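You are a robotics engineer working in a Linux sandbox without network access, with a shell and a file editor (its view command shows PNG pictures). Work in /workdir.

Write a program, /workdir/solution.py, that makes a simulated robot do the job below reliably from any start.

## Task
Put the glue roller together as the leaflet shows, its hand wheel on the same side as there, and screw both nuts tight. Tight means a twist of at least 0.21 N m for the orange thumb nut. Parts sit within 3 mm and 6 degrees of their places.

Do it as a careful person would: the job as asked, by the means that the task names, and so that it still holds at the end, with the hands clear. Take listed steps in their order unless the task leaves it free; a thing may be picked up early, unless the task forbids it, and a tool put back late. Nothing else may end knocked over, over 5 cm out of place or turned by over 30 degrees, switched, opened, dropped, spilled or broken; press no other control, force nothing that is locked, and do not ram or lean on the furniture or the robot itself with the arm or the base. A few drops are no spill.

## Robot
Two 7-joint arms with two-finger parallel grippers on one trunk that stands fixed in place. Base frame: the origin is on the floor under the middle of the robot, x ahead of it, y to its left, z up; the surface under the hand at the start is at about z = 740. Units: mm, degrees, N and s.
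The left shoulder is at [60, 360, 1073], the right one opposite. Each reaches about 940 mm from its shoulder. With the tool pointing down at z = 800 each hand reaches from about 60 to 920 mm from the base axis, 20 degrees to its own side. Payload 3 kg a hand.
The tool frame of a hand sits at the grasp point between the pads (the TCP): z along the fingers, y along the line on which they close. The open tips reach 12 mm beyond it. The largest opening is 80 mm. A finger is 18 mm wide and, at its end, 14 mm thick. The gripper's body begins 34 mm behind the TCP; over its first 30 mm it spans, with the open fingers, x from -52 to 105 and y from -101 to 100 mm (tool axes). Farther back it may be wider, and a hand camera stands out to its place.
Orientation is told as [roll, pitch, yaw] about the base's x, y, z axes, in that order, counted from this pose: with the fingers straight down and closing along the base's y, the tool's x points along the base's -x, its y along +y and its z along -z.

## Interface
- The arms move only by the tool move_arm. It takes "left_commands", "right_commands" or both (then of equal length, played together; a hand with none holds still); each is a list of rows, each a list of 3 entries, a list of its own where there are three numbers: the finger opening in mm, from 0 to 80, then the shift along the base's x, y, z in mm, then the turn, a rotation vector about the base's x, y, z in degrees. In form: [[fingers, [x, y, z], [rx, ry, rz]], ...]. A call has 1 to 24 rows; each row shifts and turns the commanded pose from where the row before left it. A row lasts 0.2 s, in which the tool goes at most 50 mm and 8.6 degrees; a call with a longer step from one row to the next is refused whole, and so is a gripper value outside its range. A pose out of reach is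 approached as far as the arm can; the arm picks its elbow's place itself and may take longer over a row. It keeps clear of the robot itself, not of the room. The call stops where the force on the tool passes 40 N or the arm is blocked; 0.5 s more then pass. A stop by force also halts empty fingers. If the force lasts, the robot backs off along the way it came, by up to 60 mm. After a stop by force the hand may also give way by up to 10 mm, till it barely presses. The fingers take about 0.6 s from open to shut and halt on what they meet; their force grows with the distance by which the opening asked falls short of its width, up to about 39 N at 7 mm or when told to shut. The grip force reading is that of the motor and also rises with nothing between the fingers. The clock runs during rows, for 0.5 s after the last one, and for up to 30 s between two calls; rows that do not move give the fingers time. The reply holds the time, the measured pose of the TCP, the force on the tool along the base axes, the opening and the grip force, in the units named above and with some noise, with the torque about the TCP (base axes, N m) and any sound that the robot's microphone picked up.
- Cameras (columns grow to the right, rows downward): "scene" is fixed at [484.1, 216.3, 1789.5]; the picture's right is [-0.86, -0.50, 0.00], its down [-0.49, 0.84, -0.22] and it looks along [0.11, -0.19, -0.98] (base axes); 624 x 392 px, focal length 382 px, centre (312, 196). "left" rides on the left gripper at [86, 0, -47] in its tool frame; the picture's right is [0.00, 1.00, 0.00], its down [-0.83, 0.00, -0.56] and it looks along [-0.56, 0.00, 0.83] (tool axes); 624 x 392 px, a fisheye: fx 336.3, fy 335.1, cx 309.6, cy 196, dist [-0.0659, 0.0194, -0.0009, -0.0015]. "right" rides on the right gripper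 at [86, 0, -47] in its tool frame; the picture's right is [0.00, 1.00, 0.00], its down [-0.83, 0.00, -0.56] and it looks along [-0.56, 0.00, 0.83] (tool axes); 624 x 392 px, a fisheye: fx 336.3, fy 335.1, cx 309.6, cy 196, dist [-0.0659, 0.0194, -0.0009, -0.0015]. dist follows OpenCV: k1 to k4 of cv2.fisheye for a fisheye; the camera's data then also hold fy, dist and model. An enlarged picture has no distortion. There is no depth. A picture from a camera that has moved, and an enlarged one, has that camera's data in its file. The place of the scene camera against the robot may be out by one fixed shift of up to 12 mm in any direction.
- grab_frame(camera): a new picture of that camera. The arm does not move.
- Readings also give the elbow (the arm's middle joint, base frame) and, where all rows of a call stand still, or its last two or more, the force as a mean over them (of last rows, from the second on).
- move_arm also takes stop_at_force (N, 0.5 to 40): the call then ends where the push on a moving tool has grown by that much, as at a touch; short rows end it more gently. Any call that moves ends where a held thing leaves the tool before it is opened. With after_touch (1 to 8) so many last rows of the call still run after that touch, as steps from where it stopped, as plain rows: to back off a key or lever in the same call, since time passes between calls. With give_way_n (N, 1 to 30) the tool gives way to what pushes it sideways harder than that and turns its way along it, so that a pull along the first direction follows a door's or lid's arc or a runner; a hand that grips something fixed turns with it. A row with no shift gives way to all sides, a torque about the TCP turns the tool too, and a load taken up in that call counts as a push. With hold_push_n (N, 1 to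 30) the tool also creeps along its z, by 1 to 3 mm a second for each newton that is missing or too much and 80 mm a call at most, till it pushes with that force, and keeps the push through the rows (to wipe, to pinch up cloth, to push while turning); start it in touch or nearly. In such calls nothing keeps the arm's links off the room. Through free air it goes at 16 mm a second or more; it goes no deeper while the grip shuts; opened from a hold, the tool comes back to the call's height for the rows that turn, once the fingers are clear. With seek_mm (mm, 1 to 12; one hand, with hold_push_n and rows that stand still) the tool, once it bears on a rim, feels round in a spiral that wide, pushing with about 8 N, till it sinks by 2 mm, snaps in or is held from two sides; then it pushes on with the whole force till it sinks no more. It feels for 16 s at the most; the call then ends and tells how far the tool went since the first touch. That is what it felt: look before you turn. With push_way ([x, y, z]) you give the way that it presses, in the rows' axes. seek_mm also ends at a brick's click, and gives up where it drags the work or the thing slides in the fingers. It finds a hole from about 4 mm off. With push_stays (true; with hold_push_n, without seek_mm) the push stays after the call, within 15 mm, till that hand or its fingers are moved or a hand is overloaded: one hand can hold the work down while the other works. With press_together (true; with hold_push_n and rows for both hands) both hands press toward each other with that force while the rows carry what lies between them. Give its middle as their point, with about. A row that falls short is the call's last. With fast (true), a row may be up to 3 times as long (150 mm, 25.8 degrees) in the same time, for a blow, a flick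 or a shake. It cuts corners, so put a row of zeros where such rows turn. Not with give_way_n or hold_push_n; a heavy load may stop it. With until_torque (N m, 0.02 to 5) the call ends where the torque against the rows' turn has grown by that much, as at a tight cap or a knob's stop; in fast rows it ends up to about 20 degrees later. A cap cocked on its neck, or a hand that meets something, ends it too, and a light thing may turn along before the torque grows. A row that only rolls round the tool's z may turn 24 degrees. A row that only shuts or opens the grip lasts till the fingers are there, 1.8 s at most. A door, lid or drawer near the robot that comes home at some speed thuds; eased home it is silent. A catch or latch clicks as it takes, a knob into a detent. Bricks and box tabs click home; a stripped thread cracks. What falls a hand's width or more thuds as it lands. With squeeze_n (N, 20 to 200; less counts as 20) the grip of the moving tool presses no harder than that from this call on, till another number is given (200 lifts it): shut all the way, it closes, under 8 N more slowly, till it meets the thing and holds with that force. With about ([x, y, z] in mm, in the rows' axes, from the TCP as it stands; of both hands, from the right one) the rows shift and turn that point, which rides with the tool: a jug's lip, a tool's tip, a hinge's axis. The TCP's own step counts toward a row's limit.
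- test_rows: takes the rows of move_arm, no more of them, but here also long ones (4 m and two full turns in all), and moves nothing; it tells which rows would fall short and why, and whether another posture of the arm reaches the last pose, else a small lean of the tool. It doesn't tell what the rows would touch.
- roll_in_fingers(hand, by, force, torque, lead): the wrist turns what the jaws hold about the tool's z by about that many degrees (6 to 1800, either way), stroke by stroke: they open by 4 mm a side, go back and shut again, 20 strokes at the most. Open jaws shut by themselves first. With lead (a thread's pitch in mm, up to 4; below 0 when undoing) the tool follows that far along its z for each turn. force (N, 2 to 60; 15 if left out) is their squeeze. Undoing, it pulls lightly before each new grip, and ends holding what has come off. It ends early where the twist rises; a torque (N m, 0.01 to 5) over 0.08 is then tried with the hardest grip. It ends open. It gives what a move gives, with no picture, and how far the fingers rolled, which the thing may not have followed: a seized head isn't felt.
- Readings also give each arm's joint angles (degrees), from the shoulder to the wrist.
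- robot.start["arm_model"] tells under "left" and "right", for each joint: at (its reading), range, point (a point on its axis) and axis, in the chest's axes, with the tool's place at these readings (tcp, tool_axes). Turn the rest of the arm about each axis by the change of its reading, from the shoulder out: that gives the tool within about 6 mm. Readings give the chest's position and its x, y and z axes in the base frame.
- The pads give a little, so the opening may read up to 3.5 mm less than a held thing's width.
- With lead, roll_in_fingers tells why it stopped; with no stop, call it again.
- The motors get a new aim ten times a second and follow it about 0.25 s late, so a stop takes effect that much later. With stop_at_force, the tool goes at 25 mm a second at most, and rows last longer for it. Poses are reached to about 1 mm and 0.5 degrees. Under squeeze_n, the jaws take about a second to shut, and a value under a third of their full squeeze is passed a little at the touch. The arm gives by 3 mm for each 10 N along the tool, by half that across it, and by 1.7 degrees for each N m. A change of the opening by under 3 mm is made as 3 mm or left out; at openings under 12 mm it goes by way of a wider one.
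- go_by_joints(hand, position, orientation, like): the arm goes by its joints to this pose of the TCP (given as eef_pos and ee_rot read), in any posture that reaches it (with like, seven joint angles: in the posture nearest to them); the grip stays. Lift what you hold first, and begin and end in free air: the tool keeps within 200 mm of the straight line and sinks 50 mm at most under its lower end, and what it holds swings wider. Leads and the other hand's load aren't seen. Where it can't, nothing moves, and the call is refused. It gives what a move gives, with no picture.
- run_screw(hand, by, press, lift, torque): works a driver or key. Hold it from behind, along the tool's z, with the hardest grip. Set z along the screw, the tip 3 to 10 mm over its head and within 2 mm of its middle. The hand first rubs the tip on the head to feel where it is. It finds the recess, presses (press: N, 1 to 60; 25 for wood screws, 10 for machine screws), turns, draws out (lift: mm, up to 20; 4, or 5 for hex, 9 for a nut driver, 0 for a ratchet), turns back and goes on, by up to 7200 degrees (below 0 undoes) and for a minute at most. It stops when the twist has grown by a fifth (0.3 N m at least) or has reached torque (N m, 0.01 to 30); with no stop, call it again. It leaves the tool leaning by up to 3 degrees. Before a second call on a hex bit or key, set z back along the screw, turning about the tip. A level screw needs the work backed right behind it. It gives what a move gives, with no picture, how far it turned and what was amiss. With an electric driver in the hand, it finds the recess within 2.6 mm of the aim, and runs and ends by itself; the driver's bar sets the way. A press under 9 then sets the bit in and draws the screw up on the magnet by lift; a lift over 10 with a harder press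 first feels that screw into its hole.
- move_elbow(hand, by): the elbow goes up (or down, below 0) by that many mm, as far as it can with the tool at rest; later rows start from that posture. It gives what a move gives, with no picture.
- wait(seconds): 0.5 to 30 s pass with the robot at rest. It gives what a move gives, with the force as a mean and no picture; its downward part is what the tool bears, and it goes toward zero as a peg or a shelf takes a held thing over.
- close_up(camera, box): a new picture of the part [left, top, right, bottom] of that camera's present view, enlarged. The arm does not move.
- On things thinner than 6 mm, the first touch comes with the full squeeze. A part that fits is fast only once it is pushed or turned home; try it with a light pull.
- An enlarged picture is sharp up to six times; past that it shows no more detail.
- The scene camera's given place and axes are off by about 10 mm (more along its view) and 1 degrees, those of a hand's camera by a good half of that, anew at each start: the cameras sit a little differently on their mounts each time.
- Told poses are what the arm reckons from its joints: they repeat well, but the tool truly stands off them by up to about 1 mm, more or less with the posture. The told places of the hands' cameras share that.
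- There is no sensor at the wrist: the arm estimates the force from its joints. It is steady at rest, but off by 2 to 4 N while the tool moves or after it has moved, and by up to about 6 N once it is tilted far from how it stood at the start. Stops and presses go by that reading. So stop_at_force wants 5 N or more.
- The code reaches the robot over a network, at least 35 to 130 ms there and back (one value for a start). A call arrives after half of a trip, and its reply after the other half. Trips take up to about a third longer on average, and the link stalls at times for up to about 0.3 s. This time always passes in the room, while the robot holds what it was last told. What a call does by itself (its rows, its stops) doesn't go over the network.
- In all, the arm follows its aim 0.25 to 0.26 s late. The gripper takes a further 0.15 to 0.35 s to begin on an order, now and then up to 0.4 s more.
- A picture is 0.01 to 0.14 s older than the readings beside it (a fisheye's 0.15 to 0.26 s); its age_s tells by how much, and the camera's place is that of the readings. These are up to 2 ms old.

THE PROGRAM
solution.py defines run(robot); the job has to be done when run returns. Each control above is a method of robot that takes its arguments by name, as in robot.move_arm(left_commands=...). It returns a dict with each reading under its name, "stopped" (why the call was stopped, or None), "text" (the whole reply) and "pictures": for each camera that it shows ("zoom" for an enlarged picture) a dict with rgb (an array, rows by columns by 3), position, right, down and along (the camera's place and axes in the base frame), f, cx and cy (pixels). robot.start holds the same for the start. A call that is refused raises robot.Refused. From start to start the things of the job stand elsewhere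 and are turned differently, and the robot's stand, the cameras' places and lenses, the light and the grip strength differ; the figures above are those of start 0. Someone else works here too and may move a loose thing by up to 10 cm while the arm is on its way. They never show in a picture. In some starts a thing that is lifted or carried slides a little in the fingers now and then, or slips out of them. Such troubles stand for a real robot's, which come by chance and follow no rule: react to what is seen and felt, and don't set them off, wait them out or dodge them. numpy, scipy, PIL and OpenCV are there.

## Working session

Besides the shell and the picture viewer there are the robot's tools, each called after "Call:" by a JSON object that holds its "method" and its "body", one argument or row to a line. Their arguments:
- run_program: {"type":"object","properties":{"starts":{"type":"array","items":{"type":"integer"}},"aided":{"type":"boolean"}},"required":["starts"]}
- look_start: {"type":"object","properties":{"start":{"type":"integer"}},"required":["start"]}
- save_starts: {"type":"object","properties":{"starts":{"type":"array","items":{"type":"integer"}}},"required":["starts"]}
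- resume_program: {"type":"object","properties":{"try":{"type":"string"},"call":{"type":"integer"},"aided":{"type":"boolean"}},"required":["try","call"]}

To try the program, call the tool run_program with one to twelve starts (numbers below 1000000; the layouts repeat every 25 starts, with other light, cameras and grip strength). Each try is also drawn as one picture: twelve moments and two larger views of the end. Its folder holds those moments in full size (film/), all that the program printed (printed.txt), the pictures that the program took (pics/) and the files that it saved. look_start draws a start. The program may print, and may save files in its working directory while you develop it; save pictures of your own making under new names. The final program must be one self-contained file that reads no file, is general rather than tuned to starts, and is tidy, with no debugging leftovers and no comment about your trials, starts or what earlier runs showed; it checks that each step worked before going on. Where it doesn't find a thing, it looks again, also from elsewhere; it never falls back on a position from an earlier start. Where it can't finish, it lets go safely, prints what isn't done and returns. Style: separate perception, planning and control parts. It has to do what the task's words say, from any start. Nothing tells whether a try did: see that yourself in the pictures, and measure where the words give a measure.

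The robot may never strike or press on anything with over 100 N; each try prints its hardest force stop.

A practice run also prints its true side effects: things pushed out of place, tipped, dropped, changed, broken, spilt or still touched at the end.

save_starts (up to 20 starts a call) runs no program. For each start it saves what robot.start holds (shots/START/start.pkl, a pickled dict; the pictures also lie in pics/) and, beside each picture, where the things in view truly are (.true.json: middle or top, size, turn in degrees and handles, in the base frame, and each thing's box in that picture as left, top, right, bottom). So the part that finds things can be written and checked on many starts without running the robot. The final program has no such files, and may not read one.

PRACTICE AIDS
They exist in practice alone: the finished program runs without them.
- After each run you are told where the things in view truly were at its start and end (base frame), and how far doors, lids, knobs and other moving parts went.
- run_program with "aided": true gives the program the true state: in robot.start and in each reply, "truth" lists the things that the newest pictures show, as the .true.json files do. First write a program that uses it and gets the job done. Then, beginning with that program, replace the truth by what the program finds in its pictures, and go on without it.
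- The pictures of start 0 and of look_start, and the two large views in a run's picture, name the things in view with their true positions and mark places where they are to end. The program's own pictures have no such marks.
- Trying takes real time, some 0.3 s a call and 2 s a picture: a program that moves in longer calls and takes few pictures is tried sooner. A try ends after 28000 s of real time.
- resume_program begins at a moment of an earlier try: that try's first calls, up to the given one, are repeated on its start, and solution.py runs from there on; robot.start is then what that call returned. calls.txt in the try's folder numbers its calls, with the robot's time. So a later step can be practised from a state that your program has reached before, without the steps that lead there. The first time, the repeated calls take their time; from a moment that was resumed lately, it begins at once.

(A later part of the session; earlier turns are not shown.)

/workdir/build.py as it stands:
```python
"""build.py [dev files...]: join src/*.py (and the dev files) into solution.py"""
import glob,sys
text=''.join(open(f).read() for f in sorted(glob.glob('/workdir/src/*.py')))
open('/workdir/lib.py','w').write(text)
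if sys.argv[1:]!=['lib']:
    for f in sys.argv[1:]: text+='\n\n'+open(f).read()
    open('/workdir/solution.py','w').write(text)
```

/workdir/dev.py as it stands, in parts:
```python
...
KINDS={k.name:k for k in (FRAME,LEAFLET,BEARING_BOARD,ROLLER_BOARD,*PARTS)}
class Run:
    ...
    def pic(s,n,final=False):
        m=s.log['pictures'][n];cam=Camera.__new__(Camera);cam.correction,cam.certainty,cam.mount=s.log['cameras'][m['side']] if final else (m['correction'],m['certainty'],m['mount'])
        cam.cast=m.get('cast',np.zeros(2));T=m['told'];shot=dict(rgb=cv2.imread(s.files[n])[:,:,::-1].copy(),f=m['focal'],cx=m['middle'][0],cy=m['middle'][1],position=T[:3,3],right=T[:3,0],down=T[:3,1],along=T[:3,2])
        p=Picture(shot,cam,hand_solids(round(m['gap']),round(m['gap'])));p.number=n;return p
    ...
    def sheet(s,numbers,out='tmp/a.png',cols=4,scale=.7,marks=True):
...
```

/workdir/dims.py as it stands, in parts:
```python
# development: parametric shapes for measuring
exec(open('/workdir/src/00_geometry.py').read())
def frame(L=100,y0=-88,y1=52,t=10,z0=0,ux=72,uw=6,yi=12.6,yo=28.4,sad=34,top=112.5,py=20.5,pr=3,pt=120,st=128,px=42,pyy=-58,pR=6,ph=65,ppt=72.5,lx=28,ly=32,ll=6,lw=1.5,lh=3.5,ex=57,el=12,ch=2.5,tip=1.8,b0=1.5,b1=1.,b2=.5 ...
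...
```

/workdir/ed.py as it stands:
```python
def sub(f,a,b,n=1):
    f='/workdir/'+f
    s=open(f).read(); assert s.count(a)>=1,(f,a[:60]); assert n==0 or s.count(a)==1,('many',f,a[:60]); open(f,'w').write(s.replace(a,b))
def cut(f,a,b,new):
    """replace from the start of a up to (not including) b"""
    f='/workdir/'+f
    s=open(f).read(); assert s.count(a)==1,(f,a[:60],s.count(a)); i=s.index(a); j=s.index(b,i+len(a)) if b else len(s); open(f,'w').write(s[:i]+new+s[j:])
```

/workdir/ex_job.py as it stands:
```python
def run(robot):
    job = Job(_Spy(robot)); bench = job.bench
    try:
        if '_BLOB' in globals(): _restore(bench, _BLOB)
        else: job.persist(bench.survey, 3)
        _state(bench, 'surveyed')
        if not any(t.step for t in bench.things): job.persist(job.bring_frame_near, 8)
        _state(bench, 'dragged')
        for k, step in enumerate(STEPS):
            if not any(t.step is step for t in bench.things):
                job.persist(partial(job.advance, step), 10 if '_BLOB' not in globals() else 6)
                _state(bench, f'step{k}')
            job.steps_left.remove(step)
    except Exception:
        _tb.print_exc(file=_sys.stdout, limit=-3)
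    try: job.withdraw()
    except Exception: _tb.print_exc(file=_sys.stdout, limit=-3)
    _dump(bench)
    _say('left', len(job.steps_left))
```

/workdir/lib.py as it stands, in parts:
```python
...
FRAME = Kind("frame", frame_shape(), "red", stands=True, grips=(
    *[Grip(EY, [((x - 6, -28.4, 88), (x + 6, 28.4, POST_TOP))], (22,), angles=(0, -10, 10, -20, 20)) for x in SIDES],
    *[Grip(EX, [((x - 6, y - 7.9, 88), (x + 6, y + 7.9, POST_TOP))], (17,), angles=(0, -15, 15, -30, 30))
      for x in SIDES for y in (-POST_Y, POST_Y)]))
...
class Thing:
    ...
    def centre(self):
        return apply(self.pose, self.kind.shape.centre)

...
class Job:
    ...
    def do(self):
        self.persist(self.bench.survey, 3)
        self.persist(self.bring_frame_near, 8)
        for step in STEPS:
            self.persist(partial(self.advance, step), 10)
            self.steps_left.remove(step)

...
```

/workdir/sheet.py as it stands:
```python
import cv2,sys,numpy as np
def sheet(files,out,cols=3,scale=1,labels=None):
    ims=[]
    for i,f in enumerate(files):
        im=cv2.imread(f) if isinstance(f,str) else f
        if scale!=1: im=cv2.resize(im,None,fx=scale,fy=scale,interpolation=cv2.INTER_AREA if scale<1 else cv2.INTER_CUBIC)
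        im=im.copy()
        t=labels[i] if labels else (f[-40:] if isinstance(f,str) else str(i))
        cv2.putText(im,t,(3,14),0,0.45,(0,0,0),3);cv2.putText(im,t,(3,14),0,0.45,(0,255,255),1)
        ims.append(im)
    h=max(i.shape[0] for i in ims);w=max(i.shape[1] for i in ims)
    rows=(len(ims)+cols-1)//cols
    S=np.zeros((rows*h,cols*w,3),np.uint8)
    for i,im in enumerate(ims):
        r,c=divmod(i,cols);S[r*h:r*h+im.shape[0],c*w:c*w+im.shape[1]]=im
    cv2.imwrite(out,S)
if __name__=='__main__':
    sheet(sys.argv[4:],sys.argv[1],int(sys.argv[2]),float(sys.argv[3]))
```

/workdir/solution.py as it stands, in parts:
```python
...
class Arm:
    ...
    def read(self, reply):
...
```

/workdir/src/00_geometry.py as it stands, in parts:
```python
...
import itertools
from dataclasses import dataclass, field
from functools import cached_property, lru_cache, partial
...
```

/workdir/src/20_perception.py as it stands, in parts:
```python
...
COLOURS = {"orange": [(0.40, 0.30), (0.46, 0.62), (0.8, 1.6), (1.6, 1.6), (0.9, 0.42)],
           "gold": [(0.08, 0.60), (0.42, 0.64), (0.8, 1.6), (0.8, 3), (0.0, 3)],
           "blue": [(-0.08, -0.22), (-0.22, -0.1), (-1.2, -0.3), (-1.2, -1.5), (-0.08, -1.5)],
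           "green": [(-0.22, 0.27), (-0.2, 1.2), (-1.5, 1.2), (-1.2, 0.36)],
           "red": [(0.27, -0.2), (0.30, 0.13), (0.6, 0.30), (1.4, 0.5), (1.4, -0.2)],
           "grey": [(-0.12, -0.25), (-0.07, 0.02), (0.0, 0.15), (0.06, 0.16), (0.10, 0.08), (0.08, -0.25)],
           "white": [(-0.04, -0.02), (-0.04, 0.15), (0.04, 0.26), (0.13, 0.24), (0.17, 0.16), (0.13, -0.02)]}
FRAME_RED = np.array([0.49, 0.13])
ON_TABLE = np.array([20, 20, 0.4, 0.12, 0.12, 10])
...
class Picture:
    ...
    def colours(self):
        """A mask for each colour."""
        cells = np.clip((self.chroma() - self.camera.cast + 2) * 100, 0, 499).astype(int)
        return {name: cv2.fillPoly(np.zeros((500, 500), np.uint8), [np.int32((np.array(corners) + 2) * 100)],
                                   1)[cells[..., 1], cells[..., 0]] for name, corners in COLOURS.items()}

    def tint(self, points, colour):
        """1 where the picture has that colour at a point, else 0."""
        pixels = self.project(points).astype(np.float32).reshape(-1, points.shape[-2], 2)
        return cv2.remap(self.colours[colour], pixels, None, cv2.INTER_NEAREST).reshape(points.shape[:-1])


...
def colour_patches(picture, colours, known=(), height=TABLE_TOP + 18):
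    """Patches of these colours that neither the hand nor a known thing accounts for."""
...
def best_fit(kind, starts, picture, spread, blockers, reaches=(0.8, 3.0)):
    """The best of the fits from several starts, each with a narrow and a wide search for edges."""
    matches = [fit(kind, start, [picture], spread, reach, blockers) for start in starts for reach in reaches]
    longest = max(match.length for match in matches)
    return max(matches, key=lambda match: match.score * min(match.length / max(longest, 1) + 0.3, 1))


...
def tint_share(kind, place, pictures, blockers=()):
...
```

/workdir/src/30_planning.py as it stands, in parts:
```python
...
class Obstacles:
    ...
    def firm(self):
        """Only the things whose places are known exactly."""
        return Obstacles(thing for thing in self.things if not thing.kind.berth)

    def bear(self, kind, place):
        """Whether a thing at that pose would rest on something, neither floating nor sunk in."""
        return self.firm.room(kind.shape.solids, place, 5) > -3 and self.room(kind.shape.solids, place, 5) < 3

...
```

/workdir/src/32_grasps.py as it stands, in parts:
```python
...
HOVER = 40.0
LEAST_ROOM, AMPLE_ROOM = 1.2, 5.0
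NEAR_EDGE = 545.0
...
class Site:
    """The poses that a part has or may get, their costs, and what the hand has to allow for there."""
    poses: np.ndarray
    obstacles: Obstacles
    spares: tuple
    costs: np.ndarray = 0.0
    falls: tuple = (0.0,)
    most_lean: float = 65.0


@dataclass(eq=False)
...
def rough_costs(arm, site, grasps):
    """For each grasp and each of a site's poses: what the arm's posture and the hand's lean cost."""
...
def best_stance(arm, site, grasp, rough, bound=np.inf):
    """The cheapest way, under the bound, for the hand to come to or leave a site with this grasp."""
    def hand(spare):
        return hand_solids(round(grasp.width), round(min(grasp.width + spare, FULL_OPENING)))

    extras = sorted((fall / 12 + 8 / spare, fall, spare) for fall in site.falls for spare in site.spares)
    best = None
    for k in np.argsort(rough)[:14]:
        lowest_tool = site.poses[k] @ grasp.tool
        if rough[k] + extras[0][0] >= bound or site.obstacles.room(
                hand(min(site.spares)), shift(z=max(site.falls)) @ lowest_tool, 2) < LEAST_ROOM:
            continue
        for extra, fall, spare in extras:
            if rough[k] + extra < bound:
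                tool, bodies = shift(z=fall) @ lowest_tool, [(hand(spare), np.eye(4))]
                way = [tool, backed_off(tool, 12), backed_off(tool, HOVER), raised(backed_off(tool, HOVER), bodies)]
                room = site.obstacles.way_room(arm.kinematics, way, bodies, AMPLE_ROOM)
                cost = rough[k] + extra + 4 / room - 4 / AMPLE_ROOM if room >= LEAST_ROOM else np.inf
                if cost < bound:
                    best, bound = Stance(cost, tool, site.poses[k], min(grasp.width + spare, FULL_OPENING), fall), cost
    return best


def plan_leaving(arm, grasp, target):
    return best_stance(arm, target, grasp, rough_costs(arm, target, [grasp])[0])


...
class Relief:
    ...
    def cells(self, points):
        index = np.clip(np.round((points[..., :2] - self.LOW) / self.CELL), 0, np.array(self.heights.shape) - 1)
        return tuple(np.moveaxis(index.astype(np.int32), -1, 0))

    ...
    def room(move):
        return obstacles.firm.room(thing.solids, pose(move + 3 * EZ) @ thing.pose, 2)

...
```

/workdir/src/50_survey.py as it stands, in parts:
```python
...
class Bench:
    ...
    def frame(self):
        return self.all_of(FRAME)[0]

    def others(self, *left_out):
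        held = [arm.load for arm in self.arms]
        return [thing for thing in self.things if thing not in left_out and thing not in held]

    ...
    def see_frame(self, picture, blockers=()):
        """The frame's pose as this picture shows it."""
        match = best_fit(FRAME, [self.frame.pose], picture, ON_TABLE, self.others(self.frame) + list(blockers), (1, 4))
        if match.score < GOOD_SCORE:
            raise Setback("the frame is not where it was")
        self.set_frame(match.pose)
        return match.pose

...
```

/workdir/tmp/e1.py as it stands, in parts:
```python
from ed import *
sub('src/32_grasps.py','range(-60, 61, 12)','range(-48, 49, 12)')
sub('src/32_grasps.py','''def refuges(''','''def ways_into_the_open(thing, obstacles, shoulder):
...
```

View /workdir/tmp/a.png

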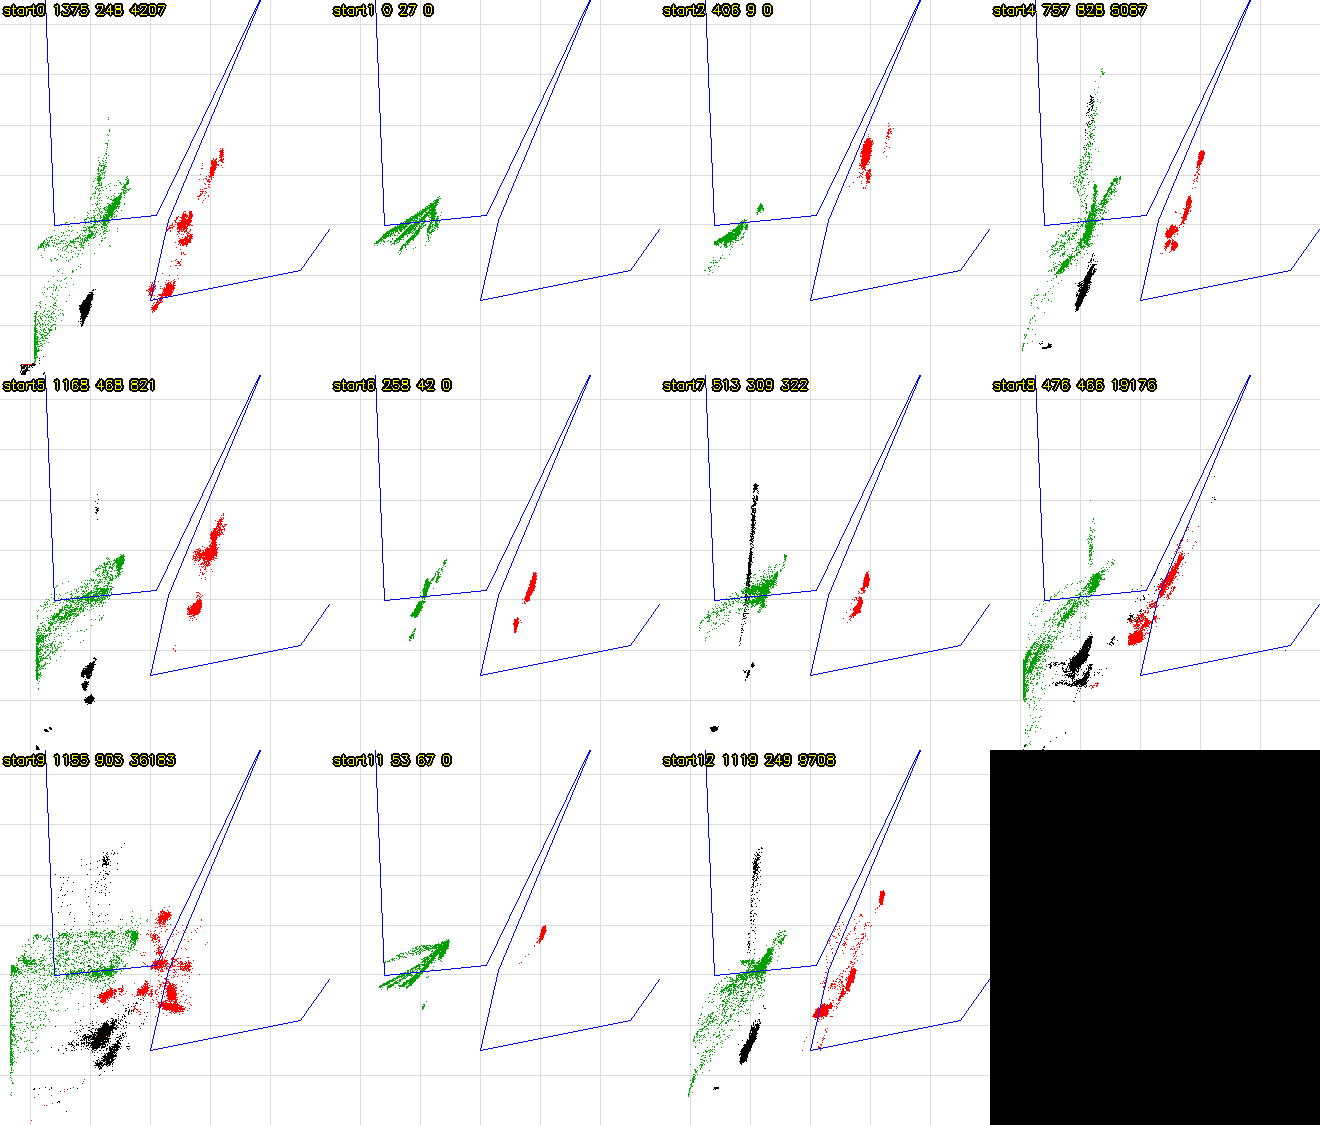

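```bash
cd /workdir && python3 - <<'E'
from ed import *
sub('src/20_perception.py','''FRAME_RED =''','''# Where the light is so bright that red nears its limit, the warm colours look paler.
GLARE = 215
PALE_COLOURS = {"orange": [(0.34, 0.28), (0.34, 0.60), (0.40, 0.9), (0.9, 1.6), (0.9, 0.28)],
                "gold": [(-0.1, 0.3), (0.03, 0.36), (0.1, 0.47), (0.33, 0.6), (0.39, 0.9), (0.4, 1.6), (-0.1, 1.6)]}
FRAME_RED =''')
cut('src/20_perception.py','''        return {name: cv2.fillPoly(np.zeros((500, 500)''','''
    def tint(''','''
        def within(corners):
            chart = cv2.fillPoly(np.zeros((500, 500), np.uint8), [np.int32((np.array(corners) + 2) * 100)], 1)
            return chart[cells[..., 1], cells[..., 0]]

        return {name: np.where(self.rgb[..., 0] > GLARE, within(PALE_COLOURS.get(name, corners)), within(corners))
                for name, corners in COLOURS.items()}
''')
sub('src/30_planning.py','''        return self.firm.room(kind.shape.solids, place, 5) > -3 and self.room(kind.shape.solids, place, 5) < 3''',
'''        return abs(self.firm.room(kind.shape.solids, place, 5)) < 3 and self.room(kind.shape.solids, place, 5) > -12''')
sub('src/50_survey.py','''        """The frame's pose as this picture shows it."""
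        match = best_fit(FRAME, [self.frame.pose], picture, ON_TABLE, self.others(self.frame) + list(blockers), (1, 4))
        if match.score''','''        """The frame's pose as this picture shows it or, if too little of it shows, as last seen."""
        match = best_fit(FRAME, [self.frame.pose], picture, ON_TABLE, self.others(self.frame) + list(blockers), (1, 4))
        if match.seen < 0.1:
            return self.frame.pose
        if match.score''')
sub('src/32_grasps.py','''    most_lean: float = 65.0
''','''    most_lean: float = 65.0
    least_room: float = 1.2
''')
sub('src/32_grasps.py','''LEAST_ROOM, AMPLE_ROOM = 1.2, 5.0''','''AMPLE_ROOM = 5.0''')
sub('src/32_grasps.py','''@ lowest_tool, 2) < LEAST_ROOM:''','''@ lowest_tool, 2) < site.least_room:''')
sub('src/32_grasps.py','''if room >= LEAST_ROOM else np.inf''','''if room >= site.least_room else np.inf''')
sub('src/32_grasps.py','''def plan_leaving(arm, grasp, target):
    return best_stance(arm, target, grasp, rough_costs(arm, target, [grasp])[0])''','''def plan_leaving(arm, grasp, target):
    """How to leave a part that is held already; it seldom sits quite as planned, so less room has to do."""
    return best_stance(arm, replace(target, least_room=0.4), grasp, rough_costs(arm, target, [grasp])[0])''')
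sub('src/00_geometry.py','import dataclass, field','import dataclass, field, replace')
E
grep -n "LEAST_ROOM" src/*.py; python3 build.py lib
cat > tmp/tints.py <<'E'
from dev import *
for name in ['026_start0','027_start2','027_start4','028_start8','028_start9','028_start12']:
    r=Run(name);out=[]
    for e in r.events:
        if e['what']=='search' and e['kind'] in('thumb nut','bronze bearing','glue trough') and e['score']>0.6:
            out.append(f"{e['kind'][:3]} {e['score']:.2f} {e['tint']:.2f}>{tint_share(KINDS[e['kind']],e['pose'],[r.pic(n) for n in e['pictures']]):.2f}")
    print(name,' | '.join(out))
    for e in r.events:
        if e['what']=='patches':
            known=[Thing(KINDS[n],T) for n,T in e['things']]
            print('   ',' '.join(f'{p.colour[0]}{p.centre[0]:.0f},{p.centre[1]:.0f}:{p.area:.0f}' for n in e['pictures'] for p in colour_patches(r.pic(n),['orange','gold'],known)))
E
./py tmp/tints.py
```

```text
026_start0 bro 0.78 0.68>0.68 | thu 0.79 1.00>1.00 | bro 0.83 0.75>0.82 | thu 0.83 1.00>1.00 | glu 0.81 0.95>0.95
    g578,313:127 g590,361:7101
    o622,-495:402 o544,-215:431 o734,-263:707 g783,-352:667 g720,-202:639 g931,-266:1774 o546,-203:734 o732,-264:767 g719,-202:814 g792,-348:714 g948,-303:9711 o738,-264:504 g721,-200:634 g953,-257:8323
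027_start2 thu 0.83 0.98>0.98 | bro 0.76 0.83>0.83 | bro 0.76 0.73>0.73 | thu 0.79 1.00>1.00 | glu 0.80 0.97>0.97
    o355,151:282 g608,319:2106 o344,393:328 g623,350:5721
    o608,-332:751 g663,-393:414 g574,-584:549 o609,-335:715 o754,-199:674 g717,-247:612 g665,-383:538 g932,-246:1049 g951,-338:9482 o752,-198:773 g729,-248:262 g951,-277:5096
    
    
    
    g956,-317:8501
    g946,-298:3982
    
    
    
027_start4 thu 0.82 0.98>0.98 | thu 0.81 1.00>1.00 | bro 0.80 0.78>0.95 | bro 0.81 0.73>0.80 | glu 0.85 0.95>0.98 | glu 0.84 0.98>1.00 | bro 0.83 0.75>0.85 | thu 0.82 1.00>1.00 | thu 0.80 0.87>1.00
    g566,307:4735 g567,315:7632
    o551,-356:752 o548,-268:772 g679,-161:838 g709,-212:740 g918,-386:2520 o548,-262:800 g677,-158:685 g707,-209:421 g955,-227:301 g949,-341:10980 g718,-209:370 g950,-278:5184
    
    g582,300:7303
    g678,-161:626
    
    g594,-530:2214 g942,-378:3717
    
    o744,-265:738 g934,-276:2026
    
    o807,-207:785 g950,-333:8066 g683,-453:2127
    
    
    
028_start8 bro 0.78 0.97>1.00 | bro 0.83 0.72>0.87 | thu 0.85 0.47>0.98 | glu 0.87 0.93>0.93 | thu 0.82 0.15>0.97 | thu 0.79 0.15>0.57 | thu 0.84 0.17>0.70
    g601,339:7265 g603,329:7380
    o588,-421:733 o542,-313:693 g638,-408:743 o546,-301:391 g751,-232:212 g950,-388:11067 g752,-231:662 g952,-298:2485
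    
    g917,-393:2942 g927,-321:1752 g955,-354:10998 g721,-568:2303 g949,-281:477
    
    
    
    
    o587,-423:717 o396,-373:613
    
    o594,-420:561 g952,-375:8888
    
    o589,-424:783 g616,-488:2381 g952,-334:6056
    
    
    
028_start9 thu 0.78 0.18>1.00 | bro 0.77 0.77>0.98 | bro 0.76 0.50>0.80 | glu 0.89 0.93>0.93 | thu 0.77 0.58>0.58 | bro 0.78 0.87>0.98 | thu 0.78 0.17>0.52
    g667,237:7854 g668,228:6953
    o596,-385:734 g560,-610:1348 g839,-448:765 o596,-379:778 o877,-308:367 g838,-319:667 o882,-313:821 g839,-322:806 g841,-450:776 g1004,-417:10793 o881,-311:738 g839,-314:527
    g771,-269:575 g1006,-414:9886 g738,-538:1445
    
    g991,-375:3111
    
    g977,-481:2457 g716,-603:1412
    
    o768,-362:759
    
    
    
    g994,-353:1875
    
028_start12 thu 0.78 0.73>1.00 | bro 0.74 0.87>0.95 | bro 0.82 0.97>0.98 | thu 0.78 0.97>0.98 | glu 0.84 0.93>0.93 | thu 0.80 0.98>1.00
    g550,358:4900 g545,365:7496
    o668,-334:770 o568,-407:535 g753,-337:812 o664,-333:588 g708,-196:438 g754,-334:859 g950,-396:10932 g712,-195:683 g952,-289:1465
    g925,-391:3451
    
    o745,-325:742 g906,-447:148 g909,-415:126 g921,-334:471
    
```

```bash
cd /workdir && ls runs/028_start9 runs/028_start9/film; cat > tmp/v.py <<'E'
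from dev import *
r=Run('028_start9')
e=[e for e in r.events if e['what']=='patches']
r.sheet(e[0]['pictures']+e[1]['pictures'],cols=4,scale=.5,marks=False)
E
./py tmp/v.py
```

```text
runs/028_start9:
calls.txt
film
film.png
log.pkl
log.txt
moves.txt
pics
printed.txt
solution.py

runs/028_start9/film:
00_0s.png
01_48s.png
02_99s.png
03_147s.png
04_243s.png
05_346s.png
06_537s.png
07_737s.png
08_915s.png
09_1069s.png
10_1316s.png
11_1500s.png
```

View /workdir/tmp/a.png

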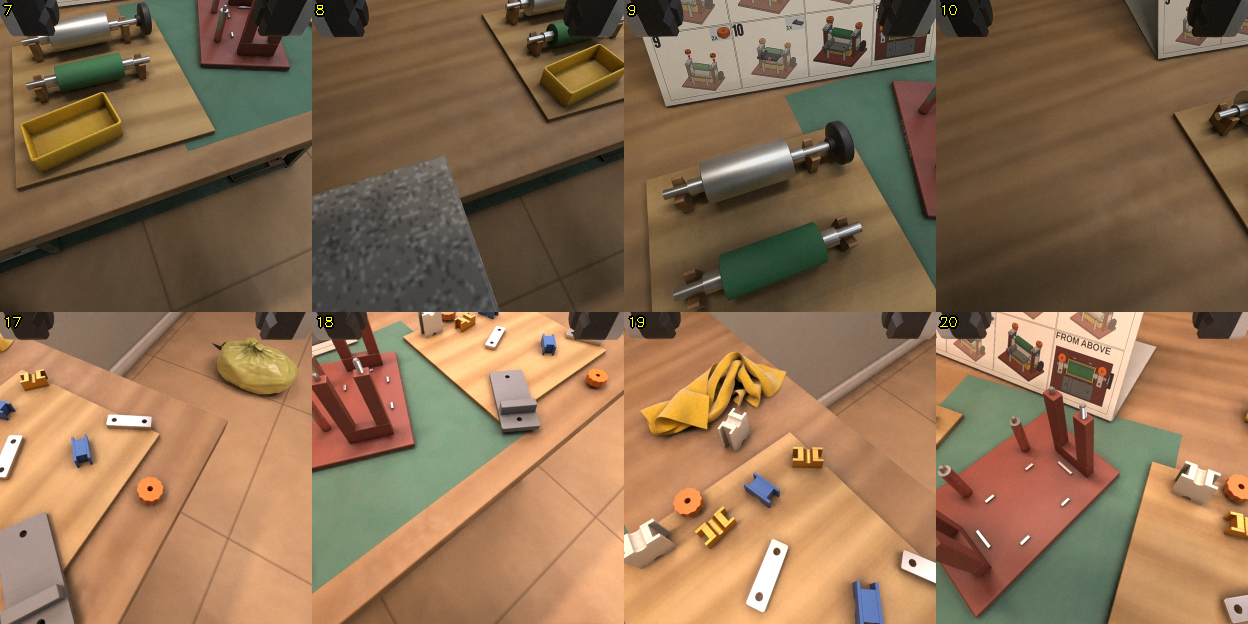

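```bash
cd /workdir && python3 build.py hooks.py ex_job.py && python3 -c "import ast;ast.parse(open('solution.py').read())"
```

```text
(no output)
```

Call:
{"method": "run_program", "body": {
  "starts": [13,14,15,16,17,18]
}}

```text
start 13: the program ran to its end; ended at 1688 s after 877 calls; force stops 0; side effects: none; picture: runs/029_start13/film.png
truly, at the start (base frame, mm): glue roller frame middle [738.0, -20.0, 804.0], turned -90.0 degrees; glue trough middle [609.0, 360.0, 763.0], turned 167.0 degrees; steel glue roller middle [908.0, 224.0, 763.0], turned 38.0 degrees; rubber pressure roller middle [695.0, 293.0, 772.0], turned -108.0 degrees; bronze bottom bearing middle [713.0, -197.0, 757.0], turned -90.0 degrees; tall nylon bearing middle [850.0, -119.0, 761.0], turned -58.0 degrees; blue cap bearing middle [851.0, -349.0, 752.0], turned -159.0 degrees; bridge bar middle [693.0, -300.0, 752.0], turned -38.0 degrees; bronze bottom bearing middle [852.0, -263.0, 754.0], turned -68.0 degrees; tall nylon bearing middle [774.0, -297.0, 769.0], turned -157.0 degrees; blue cap bearing middle [563.0, -362.0, 752.0], turned 58.0 degrees; bridge bar middle [792.0, -382.0, 752.0], turned -168.0 degrees; feed table middle [609.0, -194.0, 760.0], turned -34.0 degrees; orange thumb nut middle [733.0, -402.0, 756.0], turned -146.0 degrees; orange thumb nut middle [620.0, -390.0, 756.0], turned -90.0 degrees; roller board middle [691.0, 284.0, 761.0], turned -108.0 degrees
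truly, at the end (base frame, mm): glue roller frame middle [678.0, -4.0, 804.0], turned -58.0 degrees; glue trough middle [693.0, 6.0, 765.0], turned 122.0 degrees; steel glue roller middle [700.0, -5.0, 792.0], turned -58.0 degrees; rubber pressure roller middle [693.0, 6.0, 835.0], turned 122.0 degrees; bronze bottom bearing middle [655.0, 67.0, 783.0], turned 122.0 degrees; tall nylon bearing middle [731.0, -55.0, 813.0], turned -58.0 degrees; blue cap bearing middle [731.0, -55.0, 844.0], turned 122.0 degrees; bridge bar middle [654.0, 66.0, 857.0], turned -58.0 degrees; bronze bottom bearing middle [731.0, -55.0, 783.0], turned -58.0 degrees; tall nylon bearing middle [655.0, 67.0, 813.0], turned 122.0 degrees; blue cap bearing middle [655.0, 67.0, 844.0], turned -58.0 degrees; bridge bar middle [731.0, -55.0, 857.0], turned 122.0 degrees; feed table middle [644.0, -25.0, 817.0], turned -58.0 degrees; orange thumb nut middle [672.0, 78.0, 869.0], turned 27.0 degrees; orange thumb nut middle [748.0, -44.0, 869.0], turned -62.0 degrees

start 14: the program ran to its end; ended at 1349 s after 653 calls; force stops 0; side effects: none; picture: runs/029_start14/film.png
truly, at the start (base frame, mm): glue roller frame middle [742.0, -17.0, 804.0], turned -96.0 degrees; glue trough middle [599.0, 235.0, 763.0], turned 33.0 degrees; steel glue roller middle [791.0, 255.0, 778.0], turned -94.0 degrees; rubber pressure roller middle [704.0, 275.0, 772.0], turned -94.0 degrees; bronze bottom bearing middle [739.0, -197.0, 757.0], turned -173.0 degrees; tall nylon bearing middle [814.0, -205.0, 769.0], turned 172.0 degrees; blue cap bearing middle [765.0, -367.0, 757.0], turned 118.0 degrees; bridge bar middle [714.0, -323.0, 752.0], turned -86.0 degrees; bronze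 bottom bearing middle [547.0, -365.0, 749.0], turned -101.0 degrees; tall nylon bearing middle [856.0, -289.0, 766.0], turned -100.0 degrees; blue cap bearing middle [819.0, -359.0, 757.0], turned -107.0 degrees; bridge bar middle [698.0, -407.0, 752.0], turned -4.0 degrees; feed table middle [592.0, -254.0, 760.0], turned 47.0 degrees; orange thumb nut middle [697.0, -270.0, 756.0], turned 158.0 degrees; orange thumb nut middle [620.0, -376.0, 756.0], turned -20.0 degrees; roller board middle [701.0, 265.0, 761.0], turned -94.0 degrees
truly, at the end (base frame, mm): glue roller frame middle [674.0, -12.0, 804.0], turned -61.0 degrees; glue trough middle [690.0, -3.0, 765.0], turned 119.0 degrees; steel glue roller middle [696.0, -14.0, 792.0], turned -61.0 degrees; rubber pressure roller middle [690.0, -2.0, 835.0], turned -61.0 degrees; bronze bottom bearing middle [655.0, 61.0, 783.0], turned 119.0 degrees; tall nylon bearing middle [656.0, 61.0, 813.0], turned 119.0 degrees; blue cap bearing middle [725.0, -66.0, 844.0], turned 119.0 degrees; bridge bar middle [656.0, 60.0, 857.0], turned -61.0 degrees; bronze bottom bearing middle [724.0, -66.0, 783.0], turned 119.0 degrees; tall nylon bearing middle [725.0, -66.0, 813.0], turned -61.0 degrees; blue cap bearing middle [656.0, 61.0, 844.0], turned -61.0 degrees; bridge bar middle [725.0, -66.0, 857.0], turned -62.0 degrees; feed table middle [639.0, -30.0, 817.0], turned -61.0 degrees; orange thumb nut middle [673.0, 70.0, 869.0], turned 117.0 degrees; orange thumb nut middle [742.0, -56.0, 869.0], turned -61.0 degrees

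start 15: the program ran to its end; ended at 1512 s after 732 calls; force stops 0; side effects: none; picture: runs/029_start15/film.png
truly, at the start (base frame, mm): glue roller frame middle [746.0, 29.0, 804.0], turned 149.0 degrees; glue trough middle [605.0, 313.0, 763.0], turned -172.0 degrees; steel glue roller middle [825.0, 274.0, 770.0], turned -81.0 degrees; rubber pressure roller middle [704.0, 309.0, 772.0], turned -93.0 degrees; bronze bottom bearing middle [684.0, -150.0, 757.0], turned -6.0 degrees; tall nylon bearing middle [796.0, -147.0, 769.0], turned -90.0 degrees; blue cap bearing middle [680.0, -326.0, 757.0], turned 174.0 degrees; bridge bar middle [547.0, -261.0, 744.0], turned 177.0 degrees; bronze bottom bearing middle [583.0, -379.0, 754.0], turned -11.0 degrees; tall nylon bearing middle [814.0, -196.0, 769.0], turned 155.0 degrees; blue cap bearing middle [849.0, -333.0, 754.0], turned -111.0 degrees; bridge bar middle [634.0, -363.0, 752.0], turned -27.0 degrees; feed table middle [620.0, -178.0, 760.0], turned -90.0 degrees; orange thumb nut middle [847.0, -269.0, 749.0], turned 174.0 degrees; orange thumb nut middle [741.0, -289.0, 756.0], turned -74.0 degrees; roller board middle [701.0, 300.0, 761.0], turned -93.0 degrees
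truly, at the end (base frame, mm): glue roller frame middle [690.0, 31.0, 804.0], turned 123.0 degrees; glue trough middle [675.0, 20.0, 765.0], turned -57.0 degrees; steel glue roller middle [668.0, 32.0, 792.0], turned 123.0 degrees; rubber pressure roller middle [676.0, 21.0, 835.0], turned -57.0 degrees; bronze bottom bearing middle [715.0, -39.0, 783.0], turned -57.0 degrees; tall nylon bearing middle [715.0, -40.0, 813.0], turned 123.0 degrees; blue cap bearing middle [715.0, -40.0, 844.0], turned 123.0 degrees; bridge bar middle [635.0, 81.0, 857.0], turned 123.0 degrees; bronze bottom bearing middle [636.0, 81.0, 783.0], turned -56.0 degrees; tall nylon bearing middle [636.0, 82.0, 813.0], turned -57.0 degrees; blue cap bearing middle [636.0, 81.0, 844.0], turned -56.0 degrees; bridge bar middle [715.0, -39.0, 857.0], turned -57.0 degrees; feed table middle [724.0, 52.0, 817.0], turned 123.0 degrees; orange thumb nut middle [618.0, 70.0, 869.0], turned 177.0 degrees; orange thumb nut middle [697.0, -51.0, 869.0], turned 150.0 degrees

start 16: the program ran to its end; ended at 1790 s after 910 calls; force stops 0; side effects: none; picture: runs/029_start16/film.png
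truly, at the start (base frame, mm): glue roller frame middle [774.0, -20.0, 804.0], turned -110.0 degrees; glue trough middle [567.0, 293.0, 762.0], turned 118.0 degrees; steel glue roller middle [798.0, 247.0, 778.0], turned -90.0 degrees; rubber pressure roller middle [710.0, 260.0, 772.0], turned -90.0 degrees; bronze bottom bearing middle [700.0, -228.0, 757.0], turned -87.0 degrees; tall nylon bearing middle [835.0, -187.0, 769.0], turned -129.0 degrees; blue cap bearing middle [796.0, -321.0, 757.0], turned -90.0 degrees; bridge bar middle [543.0, -312.0, 744.0], turned 60.0 degrees; bronze bottom bearing middle [854.0, -318.0, 753.0], turned 144.0 degrees; tall nylon bearing middle [829.0, -255.0, 769.0], turned -24.0 degrees; blue cap bearing middle [624.0, -342.0, 757.0], turned -147.0 degrees; bridge bar middle [713.0, -383.0, 752.0], turned -90.0 degrees; feed table middle [570.0, -194.0, 759.0], turned -41.0 degrees; orange thumb nut middle [643.0, -413.0, 756.0], turned 118.0 degrees; orange thumb nut middle [862.0, -374.0, 748.0], turned 52.0 degrees; roller board middle [708.0, 250.0, 761.0], turned -90.0 degrees
truly, at the end (base frame, mm): glue roller frame middle [670.0, -38.0, 804.0], turned 168.0 degrees; glue trough middle [666.0, -54.0, 765.0], turned 168.0 degrees; steel glue roller middle [654.0, -52.0, 792.0], turned 168.0 degrees; rubber pressure roller middle [666.0, -55.0, 835.0], turned 168.0 degrees; bronze bottom bearing middle [737.0, -70.0, 783.0], turned -12.0 degrees; tall nylon bearing middle [737.0, -70.0, 813.0], turned 168.0 degrees; blue cap bearing middle [596.0, -40.0, 844.0], turned 168.0 degrees; bridge bar middle [596.0, -40.0, 857.0], turned 168.0 degrees; bronze bottom bearing middle [596.0, -39.0, 783.0], turned 168.0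 degrees; tall nylon bearing middle [596.0, -40.0, 813.0], turned -12.0 degrees; blue cap bearing middle [736.0, -70.0, 844.0], turned 167.0 degrees; bridge bar middle [737.0, -70.0, 857.0], turned -12.0 degrees; feed table middle [679.0, 1.0, 817.0], turned 168.0 degrees; orange thumb nut middle [733.0, -90.0, 869.0], turned 44.0 degrees; orange thumb nut middle [592.0, -60.0, 869.0], turned 23.0 degrees

start 17: the program ran to its end; ended at 1584 s after 776 calls; force stops 0; side effects: none; picture: runs/029_start17/film.png
truly, at the start (base frame, mm): glue roller frame middle [738.0, 30.0, 804.0], turned -90.0 degrees; glue trough middle [652.0, 432.0, 763.0], turned 90.0 degrees; steel glue roller middle [875.0, 387.0, 769.0], turned 30.0 degrees; rubber pressure roller middle [718.0, 350.0, 772.0], turned -97.0 degrees; bronze bottom bearing middle [685.0, -159.0, 757.0], turned -174.0 degrees; tall nylon bearing middle [875.0, -58.0, 761.0], turned 132.0 degrees; blue cap bearing middle [850.0, -322.0, 753.0], turned -87.0 degrees; bridge bar middle [713.0, -271.0, 752.0], turned -90.0 degrees; bronze bottom bearing middle [580.0, -258.0, 757.0], turned 152.0 degrees; tall nylon bearing middle [686.0, -229.0, 769.0], turned 89.0 degrees; blue cap bearing middle [825.0, -272.0, 757.0], turned -120.0 degrees; bridge bar middle [757.0, -345.0, 752.0], turned -21.0 degrees; feed table middle [583.0, -139.0, 760.0], turned 66.0 degrees; orange thumb nut middle [855.0, -199.0, 748.0], turned 83.0 degrees; orange thumb nut middle [620.0, -340.0, 756.0], turned -90.0 degrees; bearing board middle [708.0, -240.0, 744.0], turned -90.0 degrees
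truly, at the end (base frame, mm): glue roller frame middle [667.0, 31.0, 804.0], turned -53.0 degrees; glue trough middle [682.0, 41.0, 765.0], turned 126.0 degrees; steel glue roller middle [689.0, 31.0, 792.0], turned -53.0 degrees; rubber pressure roller middle [682.0, 41.0, 835.0], turned -53.0 degrees; bronze bottom bearing middle [639.0, 99.0, 783.0], turned 127.0 degrees; tall nylon bearing middle [724.0, -16.0, 813.0], turned 127.0 degrees; blue cap bearing middle [725.0, -16.0, 844.0], turned -54.0 degrees; bridge bar middle [639.0, 99.0, 857.0], turned -53.0 degrees; bronze bottom bearing middle [725.0, -16.0, 783.0], turned -53.0 degrees; tall nylon bearing middle [639.0, 100.0, 813.0], turned -53.0 degrees; blue cap bearing middle [639.0, 100.0, 844.0], turned -53.0 degrees; bridge bar middle [724.0, -16.0, 857.0], turned -54.0 degrees; feed table middle [635.0, 7.0, 817.0], turned -53.0 degrees; orange thumb nut middle [741.0, -4.0, 869.0], turned 123.0 degrees; orange thumb nut middle [655.0, 111.0, 869.0], turned 33.0 degrees; roller board middle [715.0, 340.0, 761.0], turned -97.0 degrees

start 18: the program ran to its end; ended at 1413 s after 666 calls; force stops 0; side effects: none; picture: runs/029_start18/film.png
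truly, at the start (base frame, mm): glue roller frame middle [665.0, -70.0, 804.0], turned 6.0 degrees; glue trough middle [596.0, 245.0, 763.0], turned 128.0 degrees; steel glue roller middle [792.0, 252.0, 778.0], turned -97.0 degrees; rubber pressure roller middle [706.0, 275.0, 772.0], turned -97.0 degrees; bronze bottom bearing middle [809.0, -450.0, 749.0], turned 74.0 degrees; tall nylon bearing middle [842.0, -199.0, 766.0], turned 82.0 degrees; blue cap bearing middle [842.0, -270.0, 756.0], turned 51.0 degrees; bridge bar middle [668.0, -322.0, 752.0], turned 53.0 degrees; bronze bottom bearing middle [748.0, -258.0, 757.0], turned -87.0 degrees; tall nylon bearing middle [870.0, -328.0, 761.0], turned 167.0 degrees; blue cap bearing middle [799.0, -370.0, 757.0], turned -116.0 degrees; bridge bar middle [775.0, -308.0, 752.0], turned -130.0 degrees; feed table middle [620.0, -228.0, 760.0], turned -90.0 degrees; orange thumb nut middle [549.0, -303.0, 748.0], turned -177.0 degrees; orange thumb nut middle [558.0, -420.0, 748.0], turned 143.0 degrees; bearing board middle [708.0, -290.0, 744.0], turned -90.0 degrees
truly, at the end (base frame, mm): glue roller frame middle [665.0, -70.0, 804.0], turned 6.0 degrees; glue trough middle [663.0, -51.0, 765.0], turned 6.0 degrees; steel glue roller middle [676.0, -50.0, 792.0], turned 6.0 degrees; rubber pressure roller middle [663.0, -52.0, 835.0], turned 6.0 degrees; bronze bottom bearing middle [592.0, -60.0, 783.0], turned 6.0 degrees; tall nylon bearing middle [591.0, -60.0, 813.0], turned -174.0 degrees; blue cap bearing middle [735.0, -44.0, 844.0], turned -174.0 degrees; bridge bar middle [734.0, -44.0, 857.0], turned -174.0 degrees; bronze bottom bearing middle [735.0, -44.0, 783.0], turned 6.0 degrees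; tall nylon bearing middle [735.0, -44.0, 813.0], turned -174.0 degrees; blue cap bearing middle [591.0, -59.0, 844.0], turned -174.0 degrees; bridge bar middle [592.0, -60.0, 857.0], turned -174.0 degrees; feed table middle [669.0, -109.0, 817.0], turned 6.0 degrees; orange thumb nut middle [732.0, -24.0, 869.0], turned 155.0 degrees; orange thumb nut middle [589.0, -39.0, 869.0], turned 126.0 degrees
```

```bash
cd /workdir; python3 summ.py 029 | cut -c1-1500; grep -h "screw ->\|centre_on_nut\|twist" runs/029_start13/log.txt | cut -c1-220 | head -50
```

```text
029_start13 calls 877 real 1493 step13 | drag ; drag ; 245:stuck glue trough 2.3/7.3 ; 348:down(steel roller) ; 516:down(blue cap) ; 580:down(blue cap) ; 673:!there is no way to take the bridge bar. ; left 0 | low steel roller p95:0.28
029_start14 calls 653 real 1327 step13 | drag ; drag ; 234:stuck glue trough 2.7/6.4 ; left 0 | low 
029_start15 calls 732 real 1418 step13 | 27:!the frame is not where it was. ; drag ; drag ; 636:down(thumb nut) ; left 0 | low 
029_start16 calls 910 real 1539 step13 | drag ; drag ; drag ; drag ; drag ; 373:down(bronze bearing) ; 807:down(thumb nut) ; left 0 | low frame p90:0.53,p112:0.54
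029_start17 calls 776 real 1456 step13 | drag ; drag ; 308:!the steel roller is not where it was. ; 356:stuck steel roller 2.3/15.2 ; 419:down(nylon bearing) ; 684:down(thumb nut) ; left 0 | low steel roller p87:0.16 frame p149:0.52
029_start18 calls 666 real 1385 step13 | 391:!the blue cap is not where it was. ; left 0 | low frame p102:0.51 blue cap p104:0.01
[790 1282s r1008] screw -> 450 0.3 fingers rolled: 450.0 strokes: 4 F[-2.1 -0.2  0.6]
[793 1284s r1010] centre_on_nut -> 5.0
[794 1346s r1089] screw -> 1800 0.3 fingers rolled: 1040.0 strokes: 7 F[-0.1  0.2 -0.3]
[797 1348s r1091] centre_on_nut -> 2.1
[798 1406s r1181] STOPPED roll_in_fingers the twist at the wrist rose to the torque asked for
[798 1406s r1181] screw -> 1014 0.3 fingers rolled: 676.0 strokes: 6 F[-1.1  0.4  0. ]
[801 1408s r1183] centre_on_nut -> 0.2
[802 1419s r1202] STOPPED roll_in_fingers the twist at the wrist rose to the torque asked for
[802 1419s r1202] screw -> 40 0.42 fingers rolled: 1.0 strokes: 2 F[-1.1  1.2  0.2]
[828 1487s r1262] screw -> 450 0.3 fingers rolled: 450.0 strokes: 4 F[-0.6  0.5 -0.3]
[831 1489s r1264] centre_on_nut -> 4.9
[832 1551s r1342] screw -> 1800 0.3 fingers rolled: 1050.0 strokes: 7 F[-1.4  1.2  1.1]
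[835 1553s r1345] centre_on_nut -> 2.2
[836 1610s r1433] STOPPED roll_in_fingers the twist at the wrist rose to the torque asked for
[836 1610s r1433] screw -> 1060 0.3 fingers rolled: 661.0 strokes: 6 F[-1.6  0.4  0.8]
[839 1612s r1435] centre_on_nut -> 0.3
[840 1624s r1451] STOPPED roll_in_fingers the twist at the wrist rose to the torque asked for
[840 1624s r1451] screw -> 40 0.42 fingers rolled: 1.0 strokes: 2 F[-1.   0.2 -0.1]
```

```bash
cd /workdir && awk '/^\[6[4-9][0-9] |^\[7[0-1][0-9] |Setback/' runs/029_start13/log.txt | cut -c1-200 | head -70; grep -n "down\b\|put_down" runs/029_start13/log.txt | cut -c1-160
```

```text
[642 1037s r804]   best bridge bar p[143] 0.88 seen 0.92 tint 0.77 [ 693.3 -300.6  751.5] [ -0.7   0.1 142.1] n1 moved [-0.4  0.  -0.5] [-0.7  0.1  0.1]
[646 1042s r808] take -> gap 16.9 F[-0.8  1.1  3.6] M[-0.   0.  -0.1] tcp[-0.2 -0.6 12.1]
[650 1046s r812]   best bridge bar p[144] 0.81 seen 0.84 tint 0.50 [ 693.5 -301.3  792. ] [ -0.2   0.  142. ] n1 moved [-0.4 -0.   0.2] [-0.2  0.  -0.2]
[650 1046s r812] pick_up -> gap 16.9 F[-0.7  0.1 -1.7] M[ 0.  -0.1 -0.2] tcp[ 0.2 -0.6 11.9] [  0.2   0.2 -89.8] x[-0.8  0.6 -0. ]
[653 1052s r817]   best bridge bar p[145] 0.85 seen 0.84 tint 0.43 [656.1  66.5 898.8] [ -0.7  -0.2 122.2] n1 moved [-0.   0.  -0.1] [-0.2  0.  -0.2]
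[653 1052s r817]   best frame p[145] 0.75 seen 0.43 tint 0.92 [693.5   5.5 740.1] [  0.    0.1 -58.1] n1 moved [-0.2 -0.3  0.1] [0.  0.1 0. ]
[653 1052s r817] misfit -> [ -0.7  -0.1 -23.9] [-0.3  0.3 -0.2]
[657 1056s r820]   best bridge bar p[146] 0.81 seen 0.84 tint 0.47 [655.4  65.7 875.7] [  0.2   0.1 121.8] n1 moved [-0.   0.1 -0. ] [-0.1  0.  -0.2]
[657 1056s r820]   best frame p[146] 0.72 seen 0.38 tint 1.00 [693.4   5.4 740.1] [ -0.  -0. -58.] n1 moved [ 0.1 -0.1  0.1] [-0. -0.  0.]
[657 1056s r820] misfit -> [-0.2  0.7 -0.8] [ 0.2 -0.2  0.3]
[661 1059s r823]   best bridge bar p[147] 0.81 seen 0.84 tint 0.33 [656.   66.5 874.3] [ -0.3  -0.1 121.8] n1 moved [-0.   0.1 -0.1] [-0.1  0.  -0.2]
[661 1059s r824]   best frame p[147] 0.72 seen 0.37 tint 1.00 [693.3   5.5 740.1] [ -0.  -0. -58.] n1 moved [-0.1 -0.   0.1] [-0. -0. -0.]
[661 1059s r824] misfit -> [-0.9 -0.   0.5] [-0.2  0.1  0.2]
[665 1062s r827]   best bridge bar p[148] 0.81 seen 0.84 tint 0.47 [654.9  66.3 874.7] [  0.2   0.  122.3] n1 moved [-0.   0.  -0.1] [-0.2 -0.  -0.1]
[665 1062s r827]   best frame p[148] 0.73 seen 0.37 tint 1.00 [693.6   5.4 739.8] [ -0.   0. -58.] n1 moved [ 0.3  0.1 -0.2] [-0.  0.  0.]
[665 1062s r827] misfit -> [ 0.5  0.1 -0.2] [ 0.2 -0.2 -0.3]
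[665 1062s r827] line_up -> bridge bar lean 0 fall 1.7 open 28 cost 0.9 depth 16.5
[668 1066s r831] lower -> 16.5 left -0.1 F[-0.6  0.   1.2]
[673 1074s r836]   best frame p[149] 0.66 seen 0.23 tint 0.86 [693.7   5.6 739.9] [ -0.   0. -58.] n1 moved [-0.1  0.2 -0.1] [-0.   0.   0.1]
[673 1074s r836]   best bridge bar p[149] 0.97 seen 0.98 tint 0.93 [655.5  66.5 856.2] [  0.7  -0.5 -57.9] n5 moved [-0.  -0.1 -0.5] [ 0.7 -0.6  0.1]
[673 1074s r836] inspect -> bridge bar True
[673 1074s r836] STATE step9
Setback: there is no way to take the bridge bar.
[677 1081s r844]   search frame p[150] 0.68 seen 0.62 tint 0.93 [694.2   5.7 740.4] [  0.1   0.  -58. ] 
[681 1089s r849]   search frame p[151] 0.68 seen 0.43 tint 0.90 [693.2   5.4 740.3] [ -0.3  -0.  -58.1] 
[684 1093s r852]   search frame p[152] 0.72 seen 0.59 tint 0.77 [693.7   5.9 739.8] [  0.   -0.  -58.1] 
[684 1093s r852]   fit frame p[150, 151, 152] 0.70 seen 0.53 tint 0.85 [693.7   5.5 739.9] [  0.  -0. -58.] moved [ 0.1 -0.1 -0.1] [ 0. -0. -0.]
[684 1093s r852] calibrated [ 5.   2.3 -0.9] [-0.4  0.2  0.2] sd [0.5 0.2 0.3] [0.  0.1 0.2] cast [4.8 2. ]
[687 1097s r855] patches gold 960,-292 a1992
[687 1097s r855] patches 
[691 1104s r859] patches 
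[691 1104s r859] patches 
[707 1130s r872] patches gold 954,-361 a11155 | grey 792,-380 a1006 | white 792,-378 a835 | gold 950,-282 a446
154:[348 569s r450] put_down steel roller
156:[357 590s r469] put_down -> [577.6 203.5 814. ]
240:[516 838s r649] put_down blue cap
242:[525 857s r665] put_down -> [ 769.  -317.1  809.7]
268:[580 941s r729] put_down blue cap
270:[588 959s r744] put_down -> [ 769.5 -334.5  806.4]
```

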